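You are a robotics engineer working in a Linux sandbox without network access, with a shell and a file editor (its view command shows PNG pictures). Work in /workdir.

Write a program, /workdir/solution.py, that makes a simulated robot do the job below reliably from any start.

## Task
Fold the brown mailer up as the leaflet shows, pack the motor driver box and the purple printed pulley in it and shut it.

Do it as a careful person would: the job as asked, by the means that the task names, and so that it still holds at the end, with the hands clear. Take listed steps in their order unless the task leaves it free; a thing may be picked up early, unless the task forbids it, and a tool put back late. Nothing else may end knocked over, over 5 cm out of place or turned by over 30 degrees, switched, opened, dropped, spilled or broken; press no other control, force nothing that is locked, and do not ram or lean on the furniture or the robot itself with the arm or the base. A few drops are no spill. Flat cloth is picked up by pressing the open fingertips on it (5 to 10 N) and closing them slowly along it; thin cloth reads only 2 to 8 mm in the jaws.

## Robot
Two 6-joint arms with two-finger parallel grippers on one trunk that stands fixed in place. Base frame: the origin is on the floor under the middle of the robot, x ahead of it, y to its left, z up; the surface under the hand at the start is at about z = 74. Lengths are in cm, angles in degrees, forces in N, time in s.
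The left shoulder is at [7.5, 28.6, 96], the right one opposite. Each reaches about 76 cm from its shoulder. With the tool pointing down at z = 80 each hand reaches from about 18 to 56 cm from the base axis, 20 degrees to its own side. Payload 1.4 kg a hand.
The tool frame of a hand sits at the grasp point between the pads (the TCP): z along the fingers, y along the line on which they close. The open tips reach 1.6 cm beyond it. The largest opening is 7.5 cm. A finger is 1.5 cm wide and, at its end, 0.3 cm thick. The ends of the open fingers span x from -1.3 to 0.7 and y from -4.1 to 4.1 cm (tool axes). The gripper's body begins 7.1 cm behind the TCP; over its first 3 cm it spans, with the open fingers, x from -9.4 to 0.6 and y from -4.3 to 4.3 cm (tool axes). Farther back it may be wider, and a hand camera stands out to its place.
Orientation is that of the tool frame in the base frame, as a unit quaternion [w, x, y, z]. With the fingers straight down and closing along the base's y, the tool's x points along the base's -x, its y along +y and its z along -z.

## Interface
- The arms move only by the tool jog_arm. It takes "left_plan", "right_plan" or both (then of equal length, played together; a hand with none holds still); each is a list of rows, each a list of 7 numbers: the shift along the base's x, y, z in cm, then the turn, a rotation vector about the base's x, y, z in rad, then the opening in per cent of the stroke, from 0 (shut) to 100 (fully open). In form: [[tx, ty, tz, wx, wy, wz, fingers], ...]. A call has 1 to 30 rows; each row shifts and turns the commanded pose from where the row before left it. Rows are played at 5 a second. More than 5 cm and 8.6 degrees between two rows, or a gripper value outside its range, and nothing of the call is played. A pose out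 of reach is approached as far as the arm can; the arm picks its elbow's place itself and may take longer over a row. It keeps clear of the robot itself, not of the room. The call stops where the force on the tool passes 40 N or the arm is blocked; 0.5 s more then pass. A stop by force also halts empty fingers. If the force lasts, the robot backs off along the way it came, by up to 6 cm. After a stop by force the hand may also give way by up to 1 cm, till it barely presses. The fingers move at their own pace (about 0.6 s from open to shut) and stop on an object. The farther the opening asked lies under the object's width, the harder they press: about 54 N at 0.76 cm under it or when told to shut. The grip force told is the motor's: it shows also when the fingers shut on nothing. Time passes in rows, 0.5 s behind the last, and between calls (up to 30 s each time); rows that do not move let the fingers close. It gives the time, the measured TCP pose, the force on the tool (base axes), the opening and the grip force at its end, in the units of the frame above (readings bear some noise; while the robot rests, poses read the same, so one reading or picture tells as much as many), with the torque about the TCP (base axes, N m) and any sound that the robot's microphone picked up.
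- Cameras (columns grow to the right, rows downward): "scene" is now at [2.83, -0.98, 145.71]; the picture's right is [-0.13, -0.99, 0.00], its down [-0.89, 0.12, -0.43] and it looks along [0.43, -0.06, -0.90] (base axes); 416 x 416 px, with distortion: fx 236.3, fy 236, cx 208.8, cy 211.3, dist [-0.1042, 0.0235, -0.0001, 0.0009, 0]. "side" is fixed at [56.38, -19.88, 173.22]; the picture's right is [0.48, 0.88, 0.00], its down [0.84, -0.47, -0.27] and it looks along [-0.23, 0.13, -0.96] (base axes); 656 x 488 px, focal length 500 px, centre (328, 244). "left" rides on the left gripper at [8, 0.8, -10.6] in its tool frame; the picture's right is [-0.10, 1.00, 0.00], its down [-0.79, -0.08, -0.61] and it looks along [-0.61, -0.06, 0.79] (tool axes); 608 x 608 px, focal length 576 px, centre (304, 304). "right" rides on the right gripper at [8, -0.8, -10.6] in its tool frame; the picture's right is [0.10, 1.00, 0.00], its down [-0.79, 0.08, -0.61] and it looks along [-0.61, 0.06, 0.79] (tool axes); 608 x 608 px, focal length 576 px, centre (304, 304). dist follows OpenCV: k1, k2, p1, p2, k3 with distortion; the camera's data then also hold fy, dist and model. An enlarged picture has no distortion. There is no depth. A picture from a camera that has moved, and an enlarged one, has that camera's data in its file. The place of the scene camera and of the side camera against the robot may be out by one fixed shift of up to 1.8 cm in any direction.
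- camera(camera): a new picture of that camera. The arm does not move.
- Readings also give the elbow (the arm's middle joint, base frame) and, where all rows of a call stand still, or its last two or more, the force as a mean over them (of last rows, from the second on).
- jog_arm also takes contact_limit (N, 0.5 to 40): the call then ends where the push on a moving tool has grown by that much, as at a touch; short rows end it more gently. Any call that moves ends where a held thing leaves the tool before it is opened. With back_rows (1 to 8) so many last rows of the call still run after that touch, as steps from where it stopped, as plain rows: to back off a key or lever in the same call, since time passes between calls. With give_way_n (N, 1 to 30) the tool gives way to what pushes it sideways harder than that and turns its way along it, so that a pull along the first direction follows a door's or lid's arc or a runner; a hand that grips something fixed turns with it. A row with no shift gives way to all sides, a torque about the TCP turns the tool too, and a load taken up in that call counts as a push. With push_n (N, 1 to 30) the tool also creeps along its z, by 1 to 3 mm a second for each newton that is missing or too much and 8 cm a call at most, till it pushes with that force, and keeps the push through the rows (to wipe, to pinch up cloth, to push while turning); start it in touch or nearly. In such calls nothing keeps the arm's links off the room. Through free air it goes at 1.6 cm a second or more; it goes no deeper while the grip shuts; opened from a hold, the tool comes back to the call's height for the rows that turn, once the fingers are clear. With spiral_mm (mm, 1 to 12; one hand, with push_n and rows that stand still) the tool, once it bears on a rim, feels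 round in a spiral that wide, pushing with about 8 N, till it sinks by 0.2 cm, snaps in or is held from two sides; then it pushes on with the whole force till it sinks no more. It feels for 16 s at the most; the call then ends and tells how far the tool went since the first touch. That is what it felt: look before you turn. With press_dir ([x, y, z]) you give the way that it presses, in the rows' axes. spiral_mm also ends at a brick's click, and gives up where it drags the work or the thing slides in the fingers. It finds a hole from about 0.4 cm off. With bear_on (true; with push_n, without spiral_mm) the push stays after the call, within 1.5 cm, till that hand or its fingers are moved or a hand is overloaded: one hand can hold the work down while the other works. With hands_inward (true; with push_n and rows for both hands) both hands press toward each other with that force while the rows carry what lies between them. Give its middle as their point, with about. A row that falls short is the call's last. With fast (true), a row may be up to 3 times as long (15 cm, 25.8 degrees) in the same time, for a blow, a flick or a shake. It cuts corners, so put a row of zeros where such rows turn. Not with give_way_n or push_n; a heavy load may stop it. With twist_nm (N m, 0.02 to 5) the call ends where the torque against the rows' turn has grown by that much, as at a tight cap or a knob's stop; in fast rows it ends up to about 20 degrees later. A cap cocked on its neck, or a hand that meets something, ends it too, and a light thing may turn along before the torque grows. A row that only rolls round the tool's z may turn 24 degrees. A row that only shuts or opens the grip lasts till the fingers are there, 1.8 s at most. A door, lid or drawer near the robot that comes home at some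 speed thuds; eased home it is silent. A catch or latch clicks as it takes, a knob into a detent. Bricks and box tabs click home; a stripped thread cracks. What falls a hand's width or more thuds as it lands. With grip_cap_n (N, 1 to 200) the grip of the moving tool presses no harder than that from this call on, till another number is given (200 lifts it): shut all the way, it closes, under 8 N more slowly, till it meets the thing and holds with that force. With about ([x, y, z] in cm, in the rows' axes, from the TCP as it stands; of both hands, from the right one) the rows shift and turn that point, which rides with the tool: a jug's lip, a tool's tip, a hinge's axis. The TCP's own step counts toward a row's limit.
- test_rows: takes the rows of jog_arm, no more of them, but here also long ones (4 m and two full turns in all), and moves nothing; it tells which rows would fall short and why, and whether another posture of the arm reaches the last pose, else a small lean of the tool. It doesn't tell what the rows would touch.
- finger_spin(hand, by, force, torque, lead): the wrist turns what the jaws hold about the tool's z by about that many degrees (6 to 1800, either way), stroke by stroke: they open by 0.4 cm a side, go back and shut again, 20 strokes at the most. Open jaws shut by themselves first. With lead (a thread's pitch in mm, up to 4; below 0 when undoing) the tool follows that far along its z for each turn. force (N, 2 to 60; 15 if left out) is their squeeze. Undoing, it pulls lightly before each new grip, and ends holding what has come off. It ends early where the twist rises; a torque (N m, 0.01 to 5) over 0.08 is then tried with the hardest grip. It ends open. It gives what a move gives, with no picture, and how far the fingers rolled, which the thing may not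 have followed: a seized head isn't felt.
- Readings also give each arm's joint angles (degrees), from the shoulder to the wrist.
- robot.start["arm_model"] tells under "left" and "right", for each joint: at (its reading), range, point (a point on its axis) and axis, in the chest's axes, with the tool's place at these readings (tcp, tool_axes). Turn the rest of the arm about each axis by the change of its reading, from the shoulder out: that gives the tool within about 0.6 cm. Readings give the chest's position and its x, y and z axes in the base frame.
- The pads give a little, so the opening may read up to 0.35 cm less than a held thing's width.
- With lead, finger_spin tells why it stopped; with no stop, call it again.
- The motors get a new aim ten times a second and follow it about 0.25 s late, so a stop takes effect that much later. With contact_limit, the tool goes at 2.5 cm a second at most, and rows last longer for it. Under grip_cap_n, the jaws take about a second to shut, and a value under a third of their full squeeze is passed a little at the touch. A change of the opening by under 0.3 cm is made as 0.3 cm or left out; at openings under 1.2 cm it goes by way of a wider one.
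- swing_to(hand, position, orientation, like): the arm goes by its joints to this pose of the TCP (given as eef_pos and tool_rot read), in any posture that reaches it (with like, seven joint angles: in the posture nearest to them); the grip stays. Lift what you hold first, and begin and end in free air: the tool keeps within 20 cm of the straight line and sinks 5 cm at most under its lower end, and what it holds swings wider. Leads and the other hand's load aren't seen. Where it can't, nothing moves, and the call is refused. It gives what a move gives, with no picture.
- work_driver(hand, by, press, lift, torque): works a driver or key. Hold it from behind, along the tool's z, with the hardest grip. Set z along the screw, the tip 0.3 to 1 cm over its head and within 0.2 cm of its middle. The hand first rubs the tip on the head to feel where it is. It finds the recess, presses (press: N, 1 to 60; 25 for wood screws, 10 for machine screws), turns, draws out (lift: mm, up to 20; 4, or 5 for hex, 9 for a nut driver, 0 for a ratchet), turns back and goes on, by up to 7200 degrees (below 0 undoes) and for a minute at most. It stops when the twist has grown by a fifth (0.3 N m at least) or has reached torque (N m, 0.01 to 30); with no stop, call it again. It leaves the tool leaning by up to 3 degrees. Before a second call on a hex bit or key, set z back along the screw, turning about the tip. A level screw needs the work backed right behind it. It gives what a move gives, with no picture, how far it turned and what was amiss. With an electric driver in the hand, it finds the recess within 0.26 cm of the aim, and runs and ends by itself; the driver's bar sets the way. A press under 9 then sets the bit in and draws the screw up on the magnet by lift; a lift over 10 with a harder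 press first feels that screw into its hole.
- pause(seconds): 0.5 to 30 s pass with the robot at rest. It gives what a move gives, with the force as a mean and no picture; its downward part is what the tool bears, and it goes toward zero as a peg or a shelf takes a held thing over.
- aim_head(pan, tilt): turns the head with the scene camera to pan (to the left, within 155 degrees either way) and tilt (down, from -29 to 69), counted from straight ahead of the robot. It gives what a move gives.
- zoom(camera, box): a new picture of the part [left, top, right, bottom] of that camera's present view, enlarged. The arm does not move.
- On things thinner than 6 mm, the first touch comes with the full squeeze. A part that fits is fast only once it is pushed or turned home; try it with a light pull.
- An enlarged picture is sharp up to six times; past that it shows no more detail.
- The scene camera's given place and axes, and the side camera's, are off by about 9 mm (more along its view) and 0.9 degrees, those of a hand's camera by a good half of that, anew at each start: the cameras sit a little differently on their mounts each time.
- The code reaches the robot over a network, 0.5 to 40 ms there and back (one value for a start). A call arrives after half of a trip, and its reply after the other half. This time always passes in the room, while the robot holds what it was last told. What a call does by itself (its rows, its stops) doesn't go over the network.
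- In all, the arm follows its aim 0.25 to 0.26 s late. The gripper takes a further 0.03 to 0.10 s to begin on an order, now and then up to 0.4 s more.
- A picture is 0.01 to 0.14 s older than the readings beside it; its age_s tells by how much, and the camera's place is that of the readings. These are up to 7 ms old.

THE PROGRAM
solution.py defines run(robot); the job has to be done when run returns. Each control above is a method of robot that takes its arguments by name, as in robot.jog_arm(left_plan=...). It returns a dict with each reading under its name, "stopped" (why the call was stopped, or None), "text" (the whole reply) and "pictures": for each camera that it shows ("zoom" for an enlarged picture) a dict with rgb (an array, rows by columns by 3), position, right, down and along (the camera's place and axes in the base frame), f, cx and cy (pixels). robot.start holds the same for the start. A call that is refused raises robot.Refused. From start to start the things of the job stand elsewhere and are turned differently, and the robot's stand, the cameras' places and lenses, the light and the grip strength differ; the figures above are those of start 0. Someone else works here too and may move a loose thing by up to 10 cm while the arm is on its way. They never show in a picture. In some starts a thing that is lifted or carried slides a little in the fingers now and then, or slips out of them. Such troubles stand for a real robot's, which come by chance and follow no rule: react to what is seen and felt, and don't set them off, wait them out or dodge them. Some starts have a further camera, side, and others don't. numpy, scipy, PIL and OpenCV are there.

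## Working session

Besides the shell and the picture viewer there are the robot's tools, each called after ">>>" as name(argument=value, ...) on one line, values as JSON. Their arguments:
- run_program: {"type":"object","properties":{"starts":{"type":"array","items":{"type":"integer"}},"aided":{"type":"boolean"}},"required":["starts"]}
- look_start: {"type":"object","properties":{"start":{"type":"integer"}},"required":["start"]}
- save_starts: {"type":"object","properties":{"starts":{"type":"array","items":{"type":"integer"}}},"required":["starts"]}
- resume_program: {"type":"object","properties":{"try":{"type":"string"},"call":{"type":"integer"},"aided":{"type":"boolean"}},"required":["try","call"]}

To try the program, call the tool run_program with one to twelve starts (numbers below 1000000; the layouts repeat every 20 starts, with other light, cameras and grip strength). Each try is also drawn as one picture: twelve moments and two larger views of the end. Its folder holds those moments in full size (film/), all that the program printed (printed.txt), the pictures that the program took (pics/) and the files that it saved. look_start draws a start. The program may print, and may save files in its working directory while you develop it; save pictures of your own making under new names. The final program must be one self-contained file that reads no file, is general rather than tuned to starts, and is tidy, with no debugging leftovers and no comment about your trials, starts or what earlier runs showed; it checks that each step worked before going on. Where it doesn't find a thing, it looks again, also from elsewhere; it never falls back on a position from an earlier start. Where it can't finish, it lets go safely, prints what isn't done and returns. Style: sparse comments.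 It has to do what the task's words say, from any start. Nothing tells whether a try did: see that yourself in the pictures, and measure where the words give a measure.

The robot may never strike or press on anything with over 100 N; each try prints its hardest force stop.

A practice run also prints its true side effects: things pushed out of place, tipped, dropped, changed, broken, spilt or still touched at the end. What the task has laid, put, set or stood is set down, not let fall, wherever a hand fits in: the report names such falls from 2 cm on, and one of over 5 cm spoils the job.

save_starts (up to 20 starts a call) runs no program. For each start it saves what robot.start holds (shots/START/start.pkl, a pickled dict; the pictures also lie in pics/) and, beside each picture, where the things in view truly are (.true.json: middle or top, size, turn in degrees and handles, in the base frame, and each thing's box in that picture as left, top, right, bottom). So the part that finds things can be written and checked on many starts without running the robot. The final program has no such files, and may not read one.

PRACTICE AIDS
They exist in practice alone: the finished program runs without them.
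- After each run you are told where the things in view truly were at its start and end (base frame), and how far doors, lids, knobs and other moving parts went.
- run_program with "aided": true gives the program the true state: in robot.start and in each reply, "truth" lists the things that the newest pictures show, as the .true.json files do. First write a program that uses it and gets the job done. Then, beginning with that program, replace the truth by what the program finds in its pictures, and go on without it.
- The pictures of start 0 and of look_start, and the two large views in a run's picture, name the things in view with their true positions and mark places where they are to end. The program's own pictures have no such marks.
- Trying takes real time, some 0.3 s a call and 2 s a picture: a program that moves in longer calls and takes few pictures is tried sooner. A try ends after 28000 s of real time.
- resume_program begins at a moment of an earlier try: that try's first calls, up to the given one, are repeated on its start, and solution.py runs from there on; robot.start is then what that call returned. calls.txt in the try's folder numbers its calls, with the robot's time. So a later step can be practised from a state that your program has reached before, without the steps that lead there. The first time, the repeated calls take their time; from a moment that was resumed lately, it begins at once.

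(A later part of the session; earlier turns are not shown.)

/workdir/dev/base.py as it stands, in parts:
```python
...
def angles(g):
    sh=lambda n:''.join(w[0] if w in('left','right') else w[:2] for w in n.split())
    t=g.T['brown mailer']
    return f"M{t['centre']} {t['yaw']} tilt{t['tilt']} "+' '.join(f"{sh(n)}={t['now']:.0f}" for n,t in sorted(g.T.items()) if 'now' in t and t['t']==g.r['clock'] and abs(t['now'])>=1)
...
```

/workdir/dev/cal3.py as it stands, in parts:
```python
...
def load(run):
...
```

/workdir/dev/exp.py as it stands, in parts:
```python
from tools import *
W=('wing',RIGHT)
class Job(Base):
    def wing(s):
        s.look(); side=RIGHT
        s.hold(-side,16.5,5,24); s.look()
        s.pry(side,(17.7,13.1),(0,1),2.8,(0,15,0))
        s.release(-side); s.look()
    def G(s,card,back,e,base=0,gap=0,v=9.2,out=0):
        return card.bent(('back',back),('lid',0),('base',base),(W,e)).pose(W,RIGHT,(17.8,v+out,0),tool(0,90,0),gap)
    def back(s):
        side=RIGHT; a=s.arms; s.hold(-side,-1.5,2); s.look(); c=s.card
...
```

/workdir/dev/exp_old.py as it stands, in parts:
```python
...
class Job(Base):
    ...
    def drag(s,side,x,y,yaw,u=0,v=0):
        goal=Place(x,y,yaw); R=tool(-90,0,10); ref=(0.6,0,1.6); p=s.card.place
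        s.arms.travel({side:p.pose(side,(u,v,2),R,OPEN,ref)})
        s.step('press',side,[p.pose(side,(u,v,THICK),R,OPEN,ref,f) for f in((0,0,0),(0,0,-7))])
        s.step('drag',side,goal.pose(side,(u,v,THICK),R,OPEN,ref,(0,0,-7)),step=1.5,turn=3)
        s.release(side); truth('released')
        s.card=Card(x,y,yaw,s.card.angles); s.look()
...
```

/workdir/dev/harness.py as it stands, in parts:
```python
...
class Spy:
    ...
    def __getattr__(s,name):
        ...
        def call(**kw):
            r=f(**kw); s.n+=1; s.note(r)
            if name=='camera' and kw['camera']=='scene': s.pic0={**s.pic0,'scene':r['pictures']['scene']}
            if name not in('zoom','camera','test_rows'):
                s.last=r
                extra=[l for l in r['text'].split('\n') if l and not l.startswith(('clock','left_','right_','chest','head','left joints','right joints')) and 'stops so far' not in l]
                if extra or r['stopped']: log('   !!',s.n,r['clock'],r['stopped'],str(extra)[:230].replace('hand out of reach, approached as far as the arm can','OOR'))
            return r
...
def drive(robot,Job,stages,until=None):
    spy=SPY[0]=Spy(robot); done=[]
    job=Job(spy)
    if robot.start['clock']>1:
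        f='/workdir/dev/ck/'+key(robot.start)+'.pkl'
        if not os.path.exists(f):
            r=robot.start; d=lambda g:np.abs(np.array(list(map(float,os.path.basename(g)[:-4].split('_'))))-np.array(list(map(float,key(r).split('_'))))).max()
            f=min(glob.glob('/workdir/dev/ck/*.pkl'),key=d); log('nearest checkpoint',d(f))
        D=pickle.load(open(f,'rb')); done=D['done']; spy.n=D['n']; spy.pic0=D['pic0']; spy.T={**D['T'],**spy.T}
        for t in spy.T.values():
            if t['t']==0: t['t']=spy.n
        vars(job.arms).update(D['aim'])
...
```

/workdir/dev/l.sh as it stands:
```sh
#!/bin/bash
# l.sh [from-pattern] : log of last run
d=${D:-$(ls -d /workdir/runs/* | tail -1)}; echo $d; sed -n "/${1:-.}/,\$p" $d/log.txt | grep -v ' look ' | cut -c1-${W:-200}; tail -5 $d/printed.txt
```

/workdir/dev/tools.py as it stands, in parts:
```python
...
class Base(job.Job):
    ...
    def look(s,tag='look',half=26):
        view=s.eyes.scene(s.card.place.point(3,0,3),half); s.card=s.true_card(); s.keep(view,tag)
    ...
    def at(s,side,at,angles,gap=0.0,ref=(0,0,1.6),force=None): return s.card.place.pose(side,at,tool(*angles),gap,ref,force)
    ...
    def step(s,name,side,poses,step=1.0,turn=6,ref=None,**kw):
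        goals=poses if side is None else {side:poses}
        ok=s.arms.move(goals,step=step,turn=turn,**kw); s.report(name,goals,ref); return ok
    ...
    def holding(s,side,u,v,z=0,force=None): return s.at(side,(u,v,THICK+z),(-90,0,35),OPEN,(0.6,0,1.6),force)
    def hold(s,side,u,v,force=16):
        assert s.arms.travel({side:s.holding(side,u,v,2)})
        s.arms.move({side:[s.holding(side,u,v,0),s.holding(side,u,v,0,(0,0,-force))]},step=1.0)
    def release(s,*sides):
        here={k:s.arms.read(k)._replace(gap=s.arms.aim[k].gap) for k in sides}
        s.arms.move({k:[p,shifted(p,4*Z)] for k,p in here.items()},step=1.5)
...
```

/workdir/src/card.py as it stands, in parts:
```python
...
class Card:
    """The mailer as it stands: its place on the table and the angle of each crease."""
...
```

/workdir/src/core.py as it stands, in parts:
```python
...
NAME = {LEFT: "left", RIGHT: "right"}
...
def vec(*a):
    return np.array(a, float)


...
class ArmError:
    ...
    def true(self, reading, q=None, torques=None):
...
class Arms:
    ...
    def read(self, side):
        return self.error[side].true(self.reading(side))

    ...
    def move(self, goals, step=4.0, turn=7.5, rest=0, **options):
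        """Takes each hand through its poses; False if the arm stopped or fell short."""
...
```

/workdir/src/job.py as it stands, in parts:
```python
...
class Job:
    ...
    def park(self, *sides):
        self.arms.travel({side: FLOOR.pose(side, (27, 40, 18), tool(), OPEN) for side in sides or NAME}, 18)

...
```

>>> resume_program(try="runs/045_start8", call=122, aided=true)

```text
start 8: the program ran to its end; ended at 184 s after 14 calls; force stops 0; side effects: post box flap is still touched; picture: runs/046_start8/film.png
truly, at the start (base frame, cm): brown mailer middle [32.0, 5.8, 74.1], turned -90.0 degrees; motor driver box middle [43.2, 34.7, 74.9], turned -47.0 degrees; brown mailer inside top [32.4, 5.8, 74.3], turned -90.0 degrees; purple printed pulley middle [44.1, -18.9, 74.8], turned 173.0 degrees; brown mailer right front ear middle [23.7, -5.5, 74.1], turned to -0.0 degrees (shut 90.0, open 0.0); brown mailer right outer wall middle [31.9, -6.5, 74.1], turned to -0.0 degrees (shut 90.0, open 0.0); brown mailer right wall top middle [31.9, -9.8, 74.1], turned to 0.0 degrees (shut 90.0, open 0.0); brown mailer right inner wall middle [31.9, -13.0, 74.1], turned to 0.0 degrees (shut 90.0, open 0.0); brown mailer front wall middle [23.7, 5.9, 74.1], turned to 0.0 degrees (shut 90.0, open 0.0); brown mailer right back ear middle [40.1, -5.6, 74.1], turned to 0.0 degrees (shut 90.0, open 0.0); brown mailer back wall middle [40.4, 5.7, 74.1], turned to -0.0 degrees (shut 90.0, open 0.0); brown mailer right lid wing middle [48.5, -4.7, 74.1], turned to 0.0 degrees (shut 90.0, open 0.0); brown mailer left front ear middle [23.9, 17.2, 74.1], turned to -0.0 degrees (shut 90.0, open 0.0); brown mailer left outer wall middle [32.1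, 18.1, 74.1], turned to -0.0 degrees (shut 90.0, open 0.0); brown mailer lid middle [48.6, 5.7, 74.1], turned to -0.0 degrees (shut 90.0, open 0.0); brown mailer left back ear middle [40.3, 17.1, 74.1], turned to 0.0 degrees (shut 90.0, open 0.0)
truly, at the end (base frame, cm): brown mailer middle [29.2, 0.6, 74.2], turned -90.0 degrees; motor driver box middle [43.2, 34.7, 74.9], turned -47.0 degrees; brown mailer inside top [29.6, 0.6, 74.4], turned -90.0 degrees; purple printed pulley middle [44.1, -18.9, 74.8], turned 173.0 degrees; brown mailer left inner wall middle [29.0, 19.4, 74.2], turned to 0.1 degrees (shut 90.0, open 0.0); brown mailer left wall top middle [29.1, 16.2, 74.2], turned to -0.1 degrees (shut 90.0, open 0.0); brown mailer right inner wall middle [29.3, -18.2, 74.3], turned to 0.0 degrees (shut 90.0, open 0.0); brown mailer left lid wing middle [24.4, 10.8, 78.2], turned to -11.4 degrees (shut 90.0, open 0.0); brown mailer left outer wall middle [29.1, 12.9, 74.2], turned to 0.0 degrees (shut 90.0, open 0.0); brown mailer left back ear middle [32.8, 11.7, 76.8], turned to -26.5 degrees (shut 90.0, open 0.0); brown mailer left front ear middle [20.9, 11.9, 74.2], turned to 1.3 degrees (shut 90.0, open 0.0); brown mailer right wall top middle [29.3, -15.0, 74.3], turned to -0.0 degrees (shut 90.0, open 0.0); brown mailer right outer wall middle [29.3, -11.7, 74.2], turned to 0.2 degrees (shut 90.0, open 0.0); brown mailer right lid wing middle [24.5, -9.6, 76.9], turned to 24.8 degrees (shut 90.0, open 0.0); brown mailer right back ear middle [33.0, -10.5, 76.8], turned to -26.5 degrees (shut 90.0, open 0.0); brown mailer right front ear middle [21.1, -10.9, 74.2], turned to 0.0 degrees (shut 90.0, open 0.0)
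truly, parts that move: brown mailer right front ear turns from 90 (shut) to 0 (open) degrees: -0 at the start, -0.1 to -0 on the way, 0 at the end; brown mailer right outer wall turns from 90 (shut) to 0 (open) degrees: -0 at the start, -0 to 0.2 on the way, 0.2 at the end; brown mailer right wall top turns from 90 (shut) to 0 (open) degrees: 0 at the start, 0 to 0 on the way, -0 at the end; brown mailer right inner wall turns from 90 (shut) to 0 (open) degrees: 0 at the start, 0 to 0 on the way, 0 at the end; brown mailer front wall turns from 90 (shut) to 0 (open) degrees: 0 at the start, 0 to 1.1 on the way, 0.9 at the end; brown mailer right back ear turns from 90 (shut) to 0 (open) degrees: 0 at the start, -45.3 to 0 on the way, -26.5 at the end; brown mailer back wall turns from 90 (shut) to 0 (open) degrees: -0 at the start, -0 to 154.1 on the way, 144.7 at the end; brown mailer right lid wing turns from 90 (shut) to 0 (open) degrees: 0 at the start, 0 to 32.4 on the way, 24.8 at the end
```

```bash
cd /workdir; dev/l.sh
```

```text
/workdir/runs/046_start8
nearest checkpoint 0.10000000000000853
resumed after crease 122
125 touch: M29.5,0.4,0 back=137 Lbe=-3 Lwing=-11 lid=44 Rbe=-3 Rwing=25 tuck=-17 | r 2.4,-1.0,3.6 e0.2,0.0,0.2 F2,0,0 w0.0 j48 f+/back*@0 f-/back*@0
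126 f4: M29.4,0.4,0 back=139 Lbe=-6 lid=41 Rbe=-6 | r 2.3,-1.0,3.3 e1.2,0.8,1.4 F2,-2,5 w0.0 j49 f+/back*@0 f-/back*@0
127 f8: back=142 Lbe=-11 lid=38 Rbe=-11 | r 2.2,-1.1,3.0 e2.1,1.6,2.5 F3,-1,8 w0.0 j49 f+/back*@0 f-/back*@0
128 f12: back=145 Lbe=-17 lid=34 Rbe=-17 | r 1.9,-1.1,2.7 e2.8,2.4,3.5 F3,-1,15 w0.0 j50 f+/back*@0 f-/back*@0
129 f14: back=148 Lbe=-25 lid=30 Rbe=-25 | r 1.8,-1.1,2.4 e3.0,2.8,4.3 F3,-2,19 w0.0 j51 f+/back*@0 f-/back*@0
130 f16: back=150 Lbe=-32 Rbe=-32 | r 1.6,-1.2,2.1 e3.0,3.1,5.0 F2,-2,24 w0.0 j52 f+/back*@0 f-/back*@0
131 f22: back=154 Lbe=-45 lid=27 Rbe=-45 | r 1.2,-1.4,1.4 e3.4,4.2,5.9 F4,-2,29 w0.0 j52 f+/back*@1 f-/back*@1
133 up: M29.2,0.6,0 back=145 Lbe=-30 lid=33 Rbe=-30 | r 5.9,-1.0,5.8 e-0.2,0.2,0.2 F-3,-2,-1 w0.0 j40 
136 =flat: M29.2,0.6,0 back=145? Lbe=-26 Lwing=-11 lid=33? Rbe=-26 Rwing=25 tuck=-16? 
CK flat call 136 clock 184 real 24
```

```bash
cd /workdir; python3 - <<'E'
s=open('dev/exp.py').read()
a=s.index("STAGES=")
s=s[:a]+'''    def drag(s):
        a=s.arms; s.hold(LEFT,0,17,10); s.hold(RIGHT,0,17,10)
        s.step('drag',None,{k:[s.holding(k,8,17,0,(6,0,-10))] for k in NAME},step=1); s.release(LEFT,RIGHT); s.park(); s.look()
    def again(s,f):
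        side=RIGHT; a=s.arms; s.hold(-side,0,19.5); s.look()
        def F(t,r=18.5,v=5.2,below=0,angles=(0,50,10),f=None): return s.at(side,(WALL_U+r*cos(t)+below*sin(t),v,.14+r*sin(t)-below*cos(t)),angles,0,(0,0,1.6),f)
        t=s.card.angles['back']
        a.move({side:F(t,12,16,4)}); s.step('under',side,[F(t,12,below=4)],step=2)
        s.step('t120',side,[F(t,12,angles=(0,40,0)) for t in(90,105,120)],step=2)
        s.step('t135',side,[F(128,8,3,.2,angles=(0,25,0)),F(135,5.4,1,.2,angles=(0,10,0))],step=1.5)
        for t,k in((145,.4),(152,.7),(160,1)): s.step(f'f{k*f:.0f}',side,[F(t,5.4,1,.14,(0,10,0),(0,0,-k*f))],rest=2)
        s.step('up',side,[F(150,5.4,1,.14,(0,10,0)),F(130,5.4,1,.5,(0,10,0)),F(120,10,3,1,(0,25,0)),F(100,12,5,2,(0,40,0)),F(75,12,5,3),F(75,12,16,3)],step=2); s.release(-side); s.park(); s.look()
STAGES=['calibrate','wing','back','carry','over','crease','flat','drag',('again',22),('again',28)]
'''
open('dev/exp.py','w').write(s)
E
```

```text
(no output)
```

>>> resume_program(try="runs/046_start8", call=136, aided=true)

```text
start 8: the program ran to its end; ended at 268 s after 39 calls; force stops 0; side effects: none; picture: runs/047_start8/film.png
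truly, at the start (base frame, cm): brown mailer middle [32.0, 5.8, 74.1], turned -90.0 degrees; motor driver box middle [43.2, 34.7, 74.9], turned -47.0 degrees; brown mailer inside top [32.4, 5.8, 74.3], turned -90.0 degrees; purple printed pulley middle [44.1, -18.9, 74.8], turned 173.0 degrees; brown mailer right front ear middle [23.7, -5.5, 74.1], turned to -0.0 degrees (shut 90.0, open 0.0); brown mailer right outer wall middle [31.9, -6.5, 74.1], turned to -0.0 degrees (shut 90.0, open 0.0); brown mailer right wall top middle [31.9, -9.8, 74.1], turned to 0.0 degrees (shut 90.0, open 0.0); brown mailer right inner wall middle [31.9, -13.0, 74.1], turned to 0.0 degrees (shut 90.0, open 0.0); brown mailer front wall middle [23.7, 5.9, 74.1], turned to 0.0 degrees (shut 90.0, open 0.0); brown mailer right back ear middle [40.1, -5.6, 74.1], turned to 0.0 degrees (shut 90.0, open 0.0); brown mailer back wall middle [40.4, 5.7, 74.1], turned to -0.0 degrees (shut 90.0, open 0.0); brown mailer right lid wing middle [48.5, -4.7, 74.1], turned to 0.0 degrees (shut 90.0, open 0.0); brown mailer left front ear middle [23.9, 17.2, 74.1], turned to -0.0 degrees (shut 90.0, open 0.0); brown mailer left outer wall middle [32.1, 18.1, 74.1], turned to -0.0 degrees (shut 90.0, open 0.0); brown mailer lid middle [48.6, 5.7, 74.1], turned to -0.0 degrees (shut 90.0, open 0.0); brown mailer left back ear middle [40.3, 17.1, 74.1], turned to 0.0 degrees (shut 90.0, open 0.0)
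truly, at the end (base frame, cm): brown mailer middle [36.3, 0.6, 74.1], turned -90.0 degrees; motor driver box middle [43.2, 34.7, 74.9], turned -47.0 degrees; brown mailer inside top [36.7, 0.6, 74.3], turned -90.0 degrees; purple printed pulley middle [44.1, -18.9, 74.8], turned 173.0 degrees; brown mailer left inner wall middle [36.3, 19.4, 74.1], turned to 0.1 degrees (shut 90.0, open 0.0); brown mailer left lid wing middle [37.8, 10.9, 84.5], turned to -11.4 degrees (shut 90.0, open 0.0); brown mailer left wall top middle [36.3, 16.2, 74.2], turned to -0.1 degrees (shut 90.0, open 0.0); brown mailer right inner wall middle [36.4, -18.2, 74.2], turned to 0.1 degrees (shut 90.0, open 0.0); brown mailer left front ear middle [28.1, 11.9, 74.2], turned to 1.1 degrees (shut 90.0, open 0.0); brown mailer left outer wall middle [36.3, 12.9, 74.2], turned to 0.0 degrees (shut 90.0, open 0.0); brown mailer right wall top middle [36.4, -15.0, 74.2], turned to -0.1 degrees (shut 90.0, open 0.0); brown mailer right lid wing middle [36.8, -9.6, 83.7], turned to 24.6 degrees (shut 90.0, open 0.0); brown mailer left back ear middle [42.7, 11.4, 77.2], turned to -42.0 degrees (shut 90.0, open 0.0); brown mailer right front ear middle [28.1, -10.8, 74.2], turned to -0.0 degrees (shut 90.0, open 0.0); teal t-shirt middle [56.9, -37.0, 77.5], its own corners (two of the hem, then the upper outer ends) [[48.8, -36.6, 74.2], [56.4, -34.7, 74.1], [58.5, -46.9, 74.1], [50.8, -29.7, 74.3]], the middle of its top edge [66.1, -42.3, 74.2], 17% lying open; brown mailer right outer wall middle [36.4, -11.7, 74.2], turned to 0.0 degrees (shut 90.0, open 0.0)
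truly, parts that move: brown mailer right front ear turns from 90 (shut) to 0 (open) degrees: -0 at the start, -0.1 to -0 on the way, -0 at the end; brown mailer right outer wall turns from 90 (shut) to 0 (open) degrees: -0 at the start, -0 to 0.2 on the way, 0 at the end; brown mailer right wall top turns from 90 (shut) to 0 (open) degrees: 0 at the start, -0.1 to 0 on the way, -0.1 at the end; brown mailer right inner wall turns from 90 (shut) to 0 (open) degrees: 0 at the start, 0 to 0.1 on the way, 0.1 at the end; brown mailer front wall turns from 90 (shut) to 0 (open) degrees: 0 at the start, 0 to 1.1 on the way, 0.2 at the end; brown mailer right back ear turns from 90 (shut) to 0 (open) degrees: 0 at the start, -78.8 to 0 on the way, -42 at the end; brown mailer back wall turns from 90 (shut) to 0 (open) degrees: -0 at the start, -0 to 163.3 on the way, 163.3 at the end; brown mailer right lid wing turns from 90 (shut) to 0 (open) degrees: 0 at the start, 0 to 25.1 on the way, 24.6 at the end
```

```bash
cd /workdir; dev/l.sh
```

```text
/workdir/runs/047_start8
resumed after flat 136
141 drag: M29.2,0.6,0 back=93 Lbe=-25 Lwing=-11 lid=35? Rbe=-25 Rwing=25 tuck=-16? | l 8.0,17.0,0.5 e-2.3,-0.9,0.8 F-5,-0,7 w7.5 j36 f+/T+0.1 f-/T+0.1 f-/Linner*@0 | r 8.2,-17.1,0.5 e-2.0,0.9,1.0 F-4,
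145 =drag: M36.3,0.6,0 back=93? Lbe=-25 Lwing=-11 lid=35? Rbe=-25? Rwing=25 tuck=-17? 
CK drag call 145 clock 205 real 23
150 under: lid=27 | r 8.5,-5.2,12.4 e-0.2,-0.0,0.0 F-5,-1,1 w0.0 j46 
151 t120: back=108 | r -0.3,-5.1,10.5 e0.3,0.1,0.0 F0,-1,-1 w0.0 j51 f+/lid*@0 f-/lid*@0
152 t135: back=133 | r 1.3,-1.2,4.7 e-0.4,-0.2,0.6 F4,2,0 w0.0 j35 f+/back0.1@0 f+/lid*@0 f-/back0.1@-0 f-/lid*@0
153 f9: back=149 Lbe=-31 Rbe=-31 | r 0.6,-1.3,3.0 e0.5,1.3,2.6 F2,2,9 w0.0 j38 f+/back*@0 f+/lid*@0 f-/back*@0 f-/lid*@0
154 f15: back=153 Lbe=-46 Rbe=-46 | r 0.3,-1.3,2.4 e1.4,2.5,4.6 F1,0,16 w0.0 j39 f+/back*@0 f+/lid*@0 f-/back*@0 f-/lid*@0
155 f22: back=162 Lbe=-74 lid=21 Rbe=-74 Rwing=13 | r -0.1,-1.4,1.5 e2.3,3.8,6.2 F0,-0,23 w0.0 j40 f+/back*@0 f+/lid*@0 f-/back*@0 f-/lid*@0
156 up: Lbe=-37 lid=23 Rbe=-37 Rwing=25 | r 11.3,-15.8,10.8 e-0.1,0.2,-0.2 F-5,2,-0 w0.0 j40 
160 =again22: M36.3,0.6,0 back=162? Lbe=-37 Lwing=-11 lid=23? Rbe=-37? Rwing=25 tuck=-17? 
CK again22 call 160 clock 236 real 33
165 under: back=99 | r 7.3,-5.1,12.7 e-0.2,0.1,0.1 F-3,-1,0 w0.0 j46 
166 t120: back=110 lid=25 | r -0.6,-5.0,10.5 e0.0,0.2,-0.0 F5,0,-1 w0.0 j51 f+/lid*@0 f-/lid*@0
167 t135: back=134 | r 1.3,-1.1,4.6 e-0.4,-0.1,0.5 F3,-0,0 w0.0 j36 f+/back0.0@0 f+/lid*@0 f-/back0.1@0 f-/lid*@0
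168 f11: back=154 Lbe=-49 Rbe=-49 | r 0.3,-1.3,2.5 e0.5,1.8,2.9 F4,2,10 w0.0 j38 f+/back*@0 f+/lid*@0 f-/back*@0 f-/lid*@0
169 f20: back=162 Lbe=-74 lid=21 Rbe=-74 Rwing=14 | r -0.1,-1.3,1.6 e1.6,3.4,5.0 F1,1,17 w0.0 j40 f+/back*@0 f+/lid*@0 f-/back*@0 f-/lid*@0
170 f28: Lbe=-79 Rbe=-79 Rwing=12 | r -0.5,-1.6,1.0 e2.9,4.9,7.3 F2,0,30 w0.0 j40 f+/back*@1 f+/lid*@1 f-/back*@1 f-/lid*@1
171 up: Lbe=-42 lid=23 Rbe=-42 Rwing=25 | r 11.1,-15.7,10.7 e-0.3,0.3,-0.2 F-2,1,-1 w0.0 j40 
175 =again28: M36.3,0.6,0 back=163? Lbe=-42 Lwing=-11 lid=23? Rbe=-42? Rwing=25 tuck=-17? 
CK again28 call 175 clock 268 real 35
```

```bash
cd /workdir
python3 - <<'E'
import json,glob,numpy as np
for k in range(20):
    T={}
    for f in glob.glob(f'shots/{k}/pics/*.true.json'):
        d=json.load(open(f)); d=d if isinstance(d,list) else d.get('things',d)
        for t in d: T[t['name']]=t
    out=[]
    for n,t in T.items():
        if n.startswith(('brown mailer ','goal')): continue
        c=t.get('centre') or t.get('top'); sz=t.get('size')
        out.append(f"{n.split()[-1][:4]}({c[0]:.0f},{c[1]:.0f}"+(f",{t['yaw']+90:.0f}°" if n=='brown mailer' else f" {sz[0]:.0f}x{sz[1]:.0f}x{sz[2]:.0f}" if sz and n.split()[-1] not in('box','pulley') else '')+")")
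    print(k,*sorted(out))
E
```

```text
0 box(48,24) mail(30,-4,-14°) pull(47,-42)
1 box(44,36) mail(33,4,-18°) pull(51,-26)
2 box(44,29) mail(36,-10,0°) pull(48,-36) t-sh(62,-52)
3 box(48,46) mail(31,7,-13°) napk(55,59) pull(46,-18) t-sh(57,-37)
4 box(37,36) mail(25,11,-5°) pull(40,-22)
5 box(48,40) mail(36,8,24°) napk(60,54) pull(51,-24) t-sh(62,-42)
6 box(45,32) mail(29,10,6°) pull(45,-22)
7 box(52,38) mail(36,7,0°) napk(60,54) pull(48,-23) t-sh(62,-42)
8 box(43,35) mail(32,6,0°) pull(44,-19)
9 box(46,25) mail(37,-8,-8°) pull(48,-34)
10 box(36,23) mail(24,-8,-3°) pull(39,-38)
11 box(46,21) mail(37,-4,2°) napk(60,44) pull(51,-31) t-sh(62,-52)
12 box(52,31) mail(41,2,-20°) pull(54,-27)
13 box(48,26) mail(37,-3,15°) pull(49,-31)
14 box(49,36) mail(40,1,17°) pull(54,-24) t-sh(67,-42)
15 box(56,25) mail(39,-10,0°) napk(65,39) pull(57,-40) t-sh(67,-57)
16 box(46,35) mail(35,6,21°) pull(46,-23)
17 box(39,21) mail(30,-13,2°) pull(46,-40)
18 box(41,27) mail(32,-2,-29°) pull(44,-36)
19 box(45,31) mail(34,-5,15°) pull(50,-28)
```

View /workdir/v/all_scene.png

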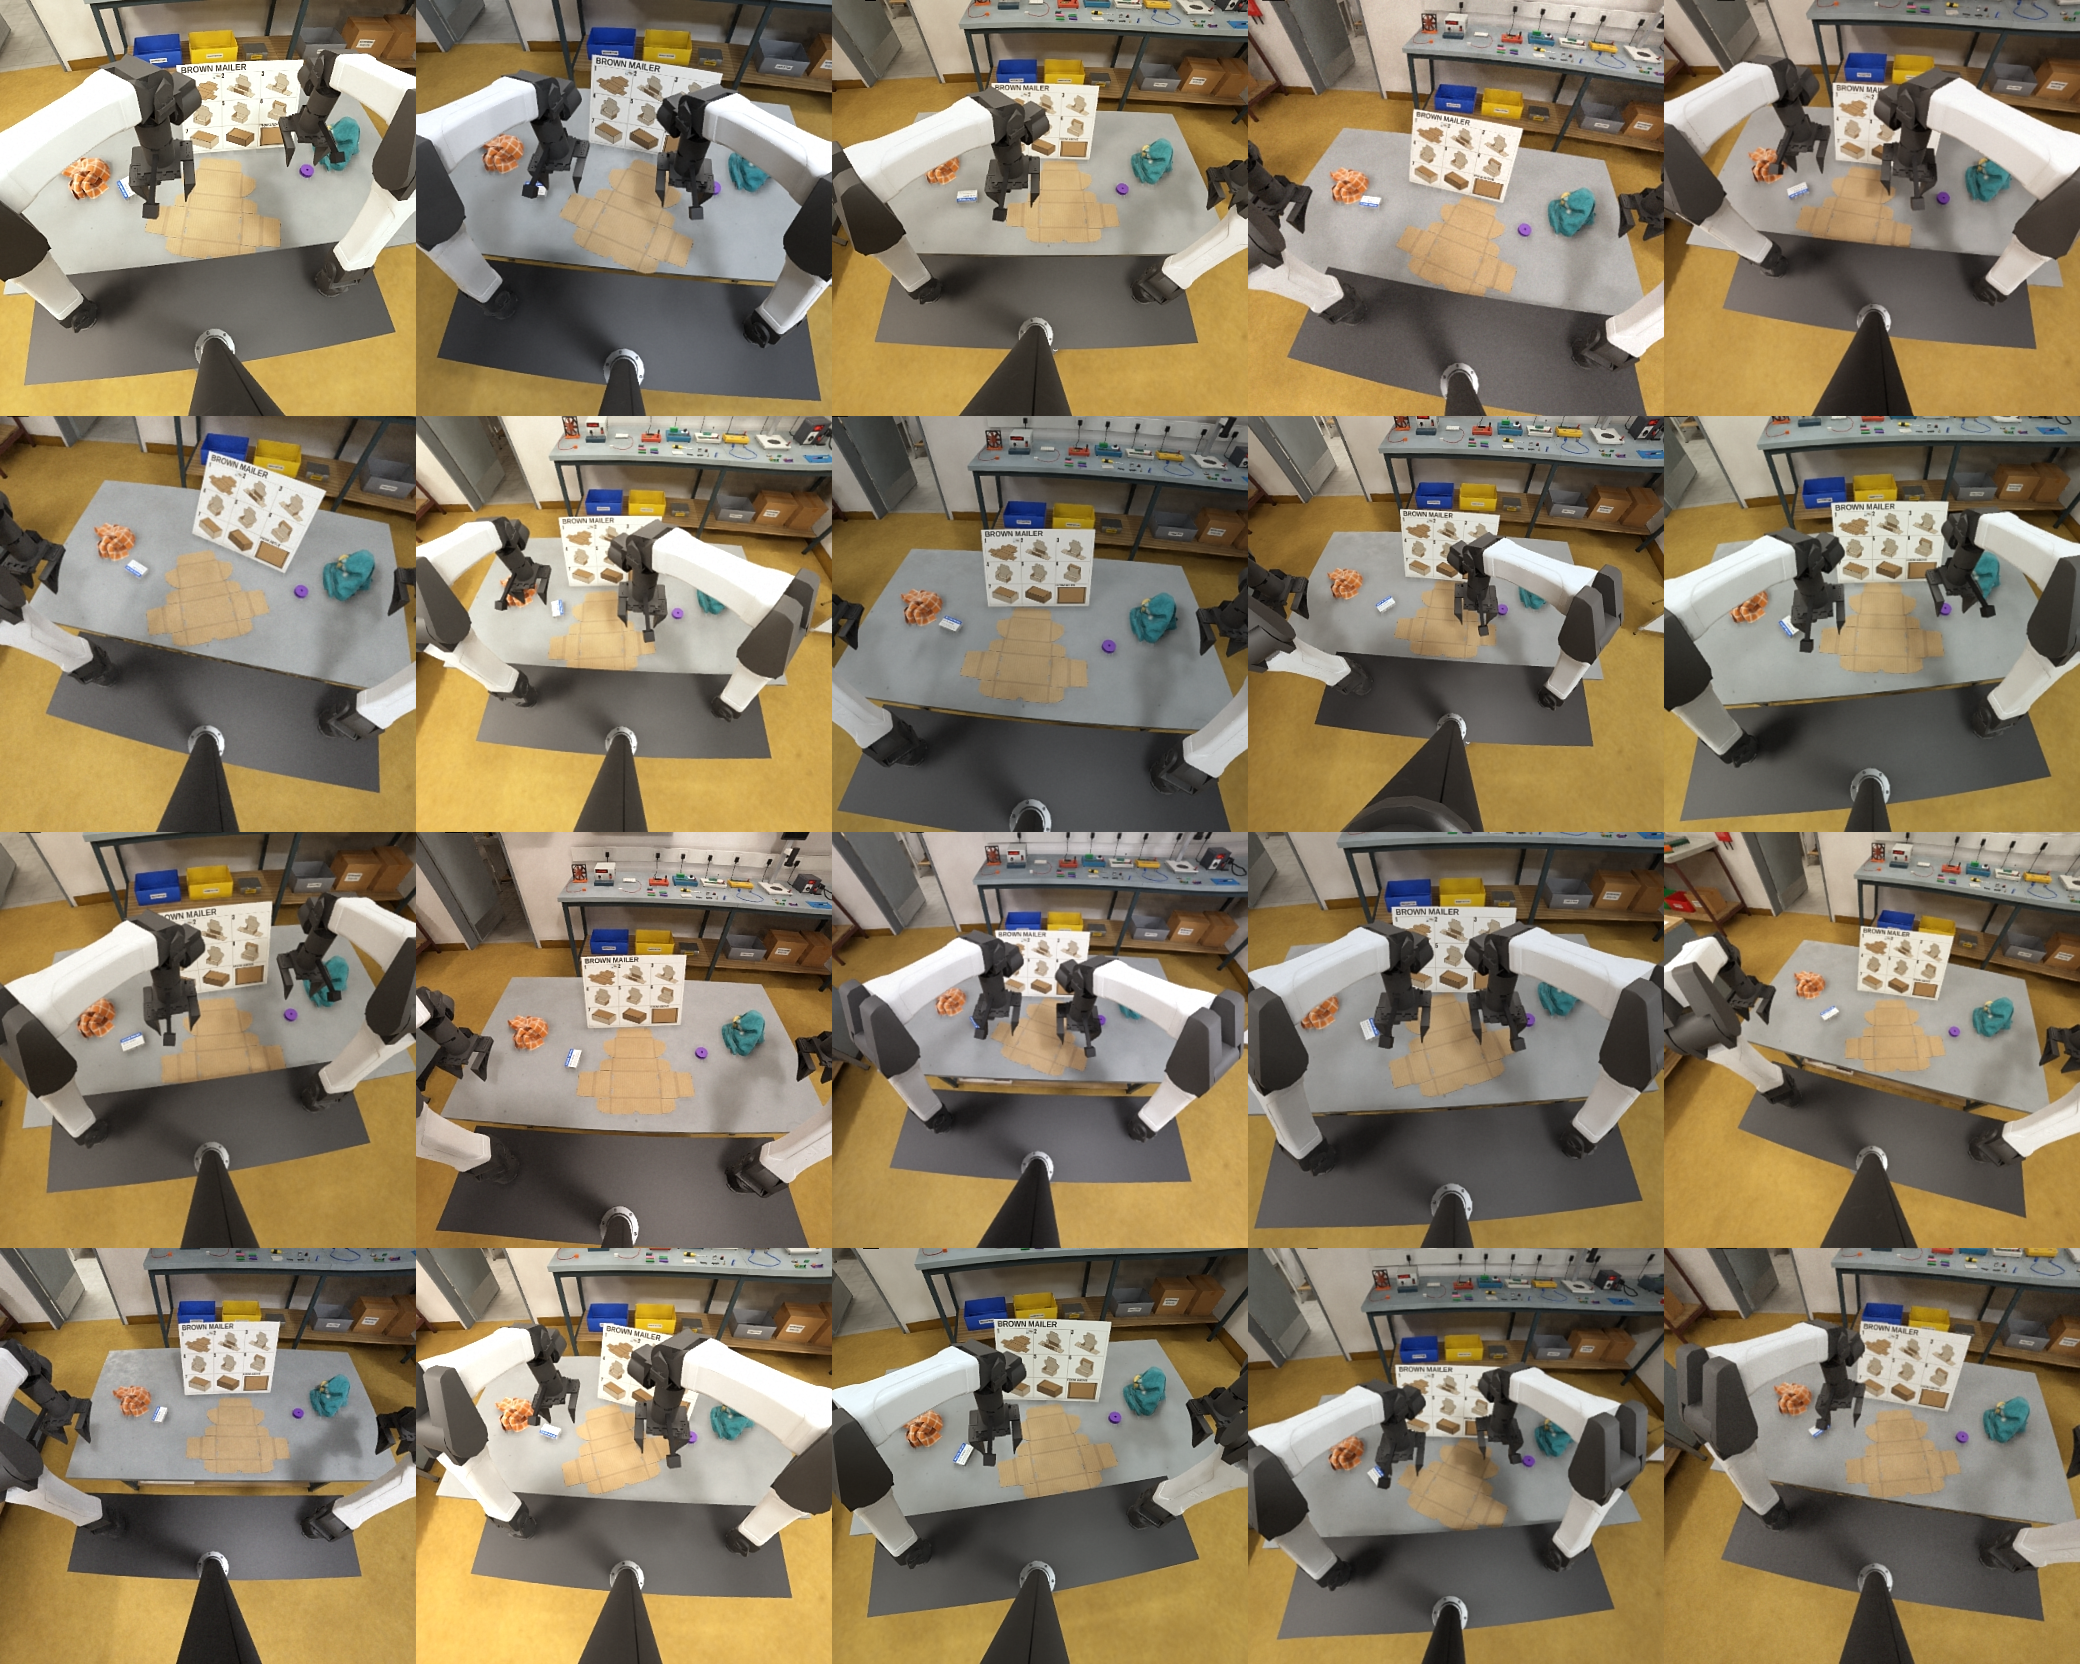

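```bash
cd /workdir; cp dev/exp.py dev/exp_c.py; python3 - <<'E'
s=open('dev/harness.py').read()
s=s.replace("""            if name not in('zoom','camera','test_rows'):
""","""            if name=='jog_arm':
                with open('jog.pkl','ab') as f_: pickle.dump((s.n,kw,{k:v for k,v in r.items() if k not in('pictures','truth')}),f_)
            if name not in('zoom','camera','test_rows'):
""")
s=s.replace("    job=Job(spy)\n","    job=Job(spy); pickle.dump({k:v for k,v in robot.start.items() if k not in('pictures','truth')},open('jog.pkl','wb'))\n")
open('dev/harness.py','w').write(s)
open('dev/exp.py','w').write('''from tools import *
class Job(Base):
    def wander(s):
        rng=np.random.default_rng(1); a=s.arms; s.card=Card(33,0,0)
        P=lambda k,x:s.at(k,x[:3],x[3:],3)
        for _ in range(7):
            x=vec(rng.uniform(-3,10),rng.uniform(14,20),rng.uniform(7,14),rng.choice([0,-45,-90]),rng.uniform(0,20),rng.uniform(0,25)); a.move({k:P(k,x) for k in NAME})
            for _ in range(6):
                x=x+np.r_[rng.normal(0,1,3)*rng.choice([.3,1,2])*(1,.6,.6),rng.normal(0,3,3)*rng.choice([0,1])]; a.move({k:P(k,x) for k in NAME},step=1.5)
STAGES=['wander']
''')
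E
```

```text
(no output)
```

>>> run_program(starts=[27,43,75])

```text
start 27: the program ran to its end; ended at 51 s after 50 calls; force stops 0; side effects: none; picture: runs/048_start27/film.png
truly, at the start (base frame, cm): brown mailer middle [36.4, 7.1, 74.1], turned -90.0 degrees; motor driver box middle [51.7, 38.2, 74.9], turned -108.0 degrees; brown mailer inside top [36.8, 7.1, 74.3], turned -90.0 degrees; purple printed pulley middle [47.6, -22.8, 74.8], turned -163.0 degrees; teal t-shirt middle [61.9, -42.0, 77.5], its own corners (two of the hem, then the upper outer ends) [[53.8, -41.5, 74.2], [61.4, -39.7, 74.1], [63.5, -51.8, 74.1], [55.8, -34.7, 74.3]], the middle of its top edge [71.1, -47.3, 74.2], 17% lying open; napkin middle [59.6, 53.8, 76.2], its own corners [[49.9, 55.8, 75.0], [54.1, 45.5, 74.1], [56.6, 47.0, 74.1], [70.3, 63.4, 74.1]], 23% lying open; brown mailer left inner wall middle [36.4, 25.9, 74.1], turned to 0.0 degrees (shut 90.0, open 0.0); brown mailer left wall top middle [36.4, 22.7, 74.1], turned to 0.0 degrees (shut 90.0, open 0.0); brown mailer right inner wall middle [36.4, -11.7, 74.1], turned to 0.0 degrees (shut 90.0, open 0.0); brown mailer left outer wall middle [36.4, 19.4, 74.1], turned to -0.0 degrees (shut 90.0, open 0.0); brown mailer left front ear middle [28.2, 18.5, 74.1], turned to -0.0 degrees (shut 90.0, open 0.0); brown mailer right wall top middle [36.4, -8.5, 74.1], turned to 0.0 degrees (shut 90.0, open 0.0)
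truly, at the end (base frame, cm): brown mailer middle [36.4, 7.1, 74.1], turned -90.0 degrees; motor driver box middle [51.7, 38.2, 74.9], turned -108.0 degrees; brown mailer inside top [36.8, 7.1, 74.3], turned -90.0 degrees; purple printed pulley middle [47.6, -22.8, 74.8], turned -163.0 degrees; brown mailer right inner wall middle [36.4, -11.7, 74.1], turned to 0.0 degrees (shut 90.0, open 0.0); brown mailer left outer wall middle [36.4, 19.4, 74.1], turned to -0.0 degrees (shut 90.0, open 0.0); brown mailer right wall top middle [36.4, -8.5, 74.1], turned to 0.0 degrees (shut 90.0, open 0.0); brown mailer left front ear middle [28.2, 18.5, 74.1], turned to -0.0 degrees (shut 90.0, open 0.0); brown mailer left wall top middle [36.4, 22.7, 74.1], turned to 0.0 degrees (shut 90.0, open 0.0); brown mailer right outer wall middle [36.4, -5.2, 74.1], turned to -0.0 degrees (shut 90.0, open 0.0); brown mailer front wall middle [28.0, 7.1, 74.1], turned to 0.0 degrees (shut 90.0, open 0.0); brown mailer left back ear middle [44.6, 18.5, 74.1], turned to 0.0 degrees (shut 90.0, open 0.0); brown mailer left inner wall middle [36.4, 25.9, 74.1], turned to 0.0 degrees (shut 90.0, open 0.0); brown mailer right front ear middle [28.2, -4.3, 74.1], turned to -0.0 degrees (shut 90.0, open 0.0); brown mailer back wall middle [44.7, 7.1, 74.1], turned to -0.0 degrees (shut 90.0, open 0.0); brown mailer right back ear middle [44.6, -4.3, 74.1], turned to 0.0 degrees (shut 90.0, open 0.0)
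truly, parts that move: brown mailer left inner wall turns from 90 (shut) to 0 (open) degrees: 0 at the start, 0 to 0 on the way, 0 at the end; brown mailer left wall top turns from 90 (shut) to 0 (open) degrees: 0 at the start, 0 to 0 on the way, 0 at the end; brown mailer right inner wall turns from 90 (shut) to 0 (open) degrees: 0 at the start, 0 to 0 on the way, 0 at the end; brown mailer left outer wall turns from 90 (shut) to 0 (open) degrees: -0 at the start, -0 to -0 on the way, -0 at the end; brown mailer left front ear turns from 90 (shut) to 0 (open) degrees: -0 at the start, -0 to -0 on the way, -0 at the end; brown mailer right wall top turns from 90 (shut) to 0 (open) degrees: 0 at the start, 0 to 0 on the way, 0 at the end; brown mailer left back ear turns from 90 (shut) to 0 (open) degrees: 0 at the start, 0 to 0 on the way, 0 at the end; brown mailer back wall turns from 90 (shut) to 0 (open) degrees: -0 at the start, -0 to -0 on the way, -0 at the end

start 43: the program ran to its end; ended at 52 s after 50 calls; force stops 0; side effects: none; picture: runs/048_start43/film.png
truly, at the start (base frame, cm): brown mailer middle [30.6, 7.0, 74.1], turned -103.0 degrees; motor driver box middle [47.5, 45.5, 74.9], turned 92.0 degrees; brown mailer inside top [31.0, 6.9, 74.3], turned -103.0 degrees; purple printed pulley middle [45.7, -17.6, 74.8], turned 167.0 degrees; brown mailer right outer wall middle [27.7, -4.9, 74.1], turned to -0.0 degrees (shut 90.0, open 0.0); brown mailer right wall top middle [27.0, -8.1, 74.1], turned to 0.0 degrees (shut 90.0, open 0.0); brown mailer right front ear middle [20.0, -2.1, 74.1], turned to -0.0 degrees (shut 90.0, open 0.0); brown mailer right inner wall middle [26.2, -11.3, 74.1], turned to 0.0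 degrees (shut 90.0, open 0.0); brown mailer right back ear middle [36.0, -5.9, 74.1], turned to 0.0 degrees (shut 90.0, open 0.0); brown mailer front wall middle [22.5, 8.9, 74.1], turned to 0.0 degrees (shut 90.0, open 0.0); brown mailer back wall middle [38.7, 5.1, 74.1], turned to -0.0 degrees (shut 90.0, open 0.0); brown mailer right lid wing middle [44.3, -6.9, 74.1], turned to 0.0 degrees (shut 90.0, open 0.0); brown mailer lid middle [46.7, 3.2, 74.1], turned to -0.0 degrees (shut 90.0, open 0.0); brown mailer left outer wall middle [33.4, 19.0, 74.1], turned to -0.0 degrees (shut 90.0, open 0.0); brown mailer left front ear middle [25.2, 20.0, 74.1], turned to -0.0 degrees (shut 90.0, open 0.0); brown mailer left back ear middle [41.2, 16.2, 74.1], turned to 0.0 degrees (shut 90.0, open 0.0)
truly, at the end (base frame, cm): brown mailer middle [30.6, 7.0, 74.1], turned -103.0 degrees; motor driver box middle [47.5, 45.5, 74.9], turned 92.0 degrees; brown mailer inside top [31.0, 6.9, 74.3], turned -103.0 degrees; purple printed pulley middle [45.7, -17.6, 74.8], turned 167.0 degrees; brown mailer left outer wall middle [33.4, 19.0, 74.1], turned to -0.0 degrees (shut 90.0, open 0.0); brown mailer left back ear middle [41.2, 16.2, 74.1], turned to 0.0 degrees (shut 90.0, open 0.0); brown mailer left wall top middle [34.2, 22.2, 74.1], turned to 0.0 degrees (shut 90.0, open 0.0); brown mailer right back ear middle [36.0, -5.9, 74.1], turned to 0.0 degrees (shut 90.0, open 0.0); brown mailer right inner wall middle [26.2, -11.3, 74.1], turned to 0.0 degrees (shut 90.0, open 0.0); brown mailer right wall top middle [27.0, -8.1, 74.1], turned to 0.0 degrees (shut 90.0, open 0.0); brown mailer back wall middle [38.7, 5.1, 74.1], turned to -0.0 degrees (shut 90.0, open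 0.0); brown mailer left inner wall middle [34.9, 25.3, 74.1], turned to 0.0 degrees (shut 90.0, open 0.0); brown mailer left front ear middle [25.2, 20.0, 74.1], turned to -0.0 degrees (shut 90.0, open 0.0); brown mailer right outer wall middle [27.7, -4.9, 74.1], turned to -0.0 degrees (shut 90.0, open 0.0); brown mailer right lid wing middle [44.3, -6.9, 74.1], turned to 0.0 degrees (shut 90.0, open 0.0); brown mailer front wall middle [22.5, 8.9, 74.1], turned to 0.0 degrees (shut 90.0, open 0.0)
truly, parts that move: brown mailer right outer wall turns from 90 (shut) to 0 (open) degrees: -0 at the start, -0 to -0 on the way, -0 at the end; brown mailer right wall top turns from 90 (shut) to 0 (open) degrees: 0 at the start, 0 to 0 on the way, 0 at the end; brown mailer right front ear turns from 90 (shut) to 0 (open) degrees: -0 at the start, -0 to -0 on the way, -0 at the end; brown mailer right inner wall turns from 90 (shut) to 0 (open) degrees: 0 at the start, 0 to 0 on the way, 0 at the end; brown mailer right back ear turns from 90 (shut) to 0 (open) degrees: 0 at the start, 0 to 0 on the way, 0 at the end; brown mailer front wall turns from 90 (shut) to 0 (open) degrees: 0 at the start, 0 to 0 on the way, 0 at the end; brown mailer back wall turns from 90 (shut) to 0 (open) degrees: -0 at the start, -0 to -0 on the way, -0 at the end; brown mailer right lid wing turns from 90 (shut) to 0 (open) degrees: 0 at the start, 0 to 0 on the way, 0 at the end

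start 75: the program ran to its end; ended at 51 s after 50 calls; force stops 0; side effects: none; picture: runs/048_start75/film.png
truly, at the start (base frame, cm): brown mailer middle [39.2, -10.5, 74.1], turned -90.0 degrees; motor driver box middle [55.6, 24.6, 74.9], turned -13.0 degrees; brown mailer inside top [39.6, -10.5, 74.3], turned -90.0 degrees; purple printed pulley middle [57.1, -39.5, 74.8], turned 163.0 degrees; brown mailer right inner wall middle [39.2, -29.3, 74.1], turned to 0.0 degrees (shut 90.0, open 0.0); brown mailer right wall top middle [39.2, -26.0, 74.1], turned to 0.0 degrees (shut 90.0, open 0.0); napkin middle [64.6, 38.8, 76.2], its own corners [[54.9, 40.8, 75.0], [59.1, 30.5, 74.1], [61.6, 31.9, 74.1], [75.3, 48.3, 74.1]], 23% lying open; brown mailer left inner wall middle [39.2, 8.4, 74.1], turned to 0.0 degrees (shut 90.0, open 0.0); brown mailer right front ear middle [31.0, -21.8, 74.1], turned to -0.0 degrees (shut 90.0, open 0.0); brown mailer right outer wall middle [39.2, -22.8, 74.1], turned to -0.0 degrees (shut 90.0, open 0.0); teal t-shirt middle [66.9, -57.0, 77.5], its own corners (two of the hem, then the upper outer ends) [[58.8, -56.6, 74.2], [66.4, -54.8, 74.1], [68.5, -66.9, 74.1], [60.8, -49.7, 74.3]], the middle of its top edge [76.1, -62.3, 74.2], 17% lying open; brown mailer left wall top middle [39.2, 5.1, 74.1], turned to 0.0 degrees (shut 90.0, open 0.0)
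truly, at the end (base frame, cm): brown mailer middle [39.2, -10.5, 74.1], turned -90.0 degrees; motor driver box middle [55.6, 24.6, 74.9], turned -13.0 degrees; brown mailer inside top [39.6, -10.5, 74.3], turned -90.0 degrees; purple printed pulley middle [57.1, -39.5, 74.8], turned 163.0 degrees; brown mailer front wall middle [30.9, -10.5, 74.1], turned to 0.0 degrees (shut 90.0, open 0.0); brown mailer right front ear middle [31.0, -21.8, 74.1], turned to -0.0 degrees (shut 90.0, open 0.0); brown mailer left inner wall middle [39.2, 8.4, 74.1], turned to 0.0 degrees (shut 90.0, open 0.0); brown mailer right outer wall middle [39.2, -22.8, 74.1], turned to -0.0 degrees (shut 90.0, open 0.0); brown mailer left wall top middle [39.2, 5.1, 74.1], turned to 0.0 degrees (shut 90.0, open 0.0); brown mailer right wall top middle [39.2, -26.0, 74.1], turned to 0.0 degrees (shut 90.0, open 0.0); brown mailer back wall middle [47.5, -10.4, 74.1], turned to -0.0 degrees (shut 90.0, open 0.0); brown mailer right back ear middle [47.4, -21.8, 74.1], turned to 0.0 degrees (shut 90.0, open 0.0); brown mailer left outer wall middle [39.2, 1.8, 74.1], turned to -0.0 degrees (shut 90.0, open 0.0); brown mailer right inner wall middle [39.2, -29.3, 74.1], turned to 0.0 degrees (shut 90.0, open 0.0); brown mailer left front ear middle [31.0, 0.9, 74.1], turned to -0.0 degrees (shut 90.0, open 0.0); brown mailer left back ear middle [47.4, 0.9, 74.1], turned to 0.0 degrees (shut 90.0, open 0.0)
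truly, parts that move: brown mailer right inner wall turns from 90 (shut) to 0 (open) degrees: 0 at the start, 0 to 0 on the way, 0 at the end; brown mailer right wall top turns from 90 (shut) to 0 (open) degrees: 0 at the start, 0 to 0 on the way, 0 at the end; brown mailer left inner wall turns from 90 (shut) to 0 (open) degrees: 0 at the start, 0 to 0 on the way, 0 at the end; brown mailer right front ear turns from 90 (shut) to 0 (open) degrees: -0 at the start, -0 to -0 on the way, -0 at the end; brown mailer right outer wall turns from 90 (shut) to 0 (open) degrees: -0 at the start, -0 to -0 on the way, -0 at the end; brown mailer left wall top turns from 90 (shut) to 0 (open) degrees: 0 at the start, 0 to 0 on the way, 0 at the end; brown mailer right back ear turns from 90 (shut) to 0 (open) degrees: 0 at the start, 0 to 0 on the way, 0 at the end; brown mailer front wall turns from 90 (shut) to 0 (open) degrees: 0 at the start, 0 to 0 on the way, 0 at the end
```

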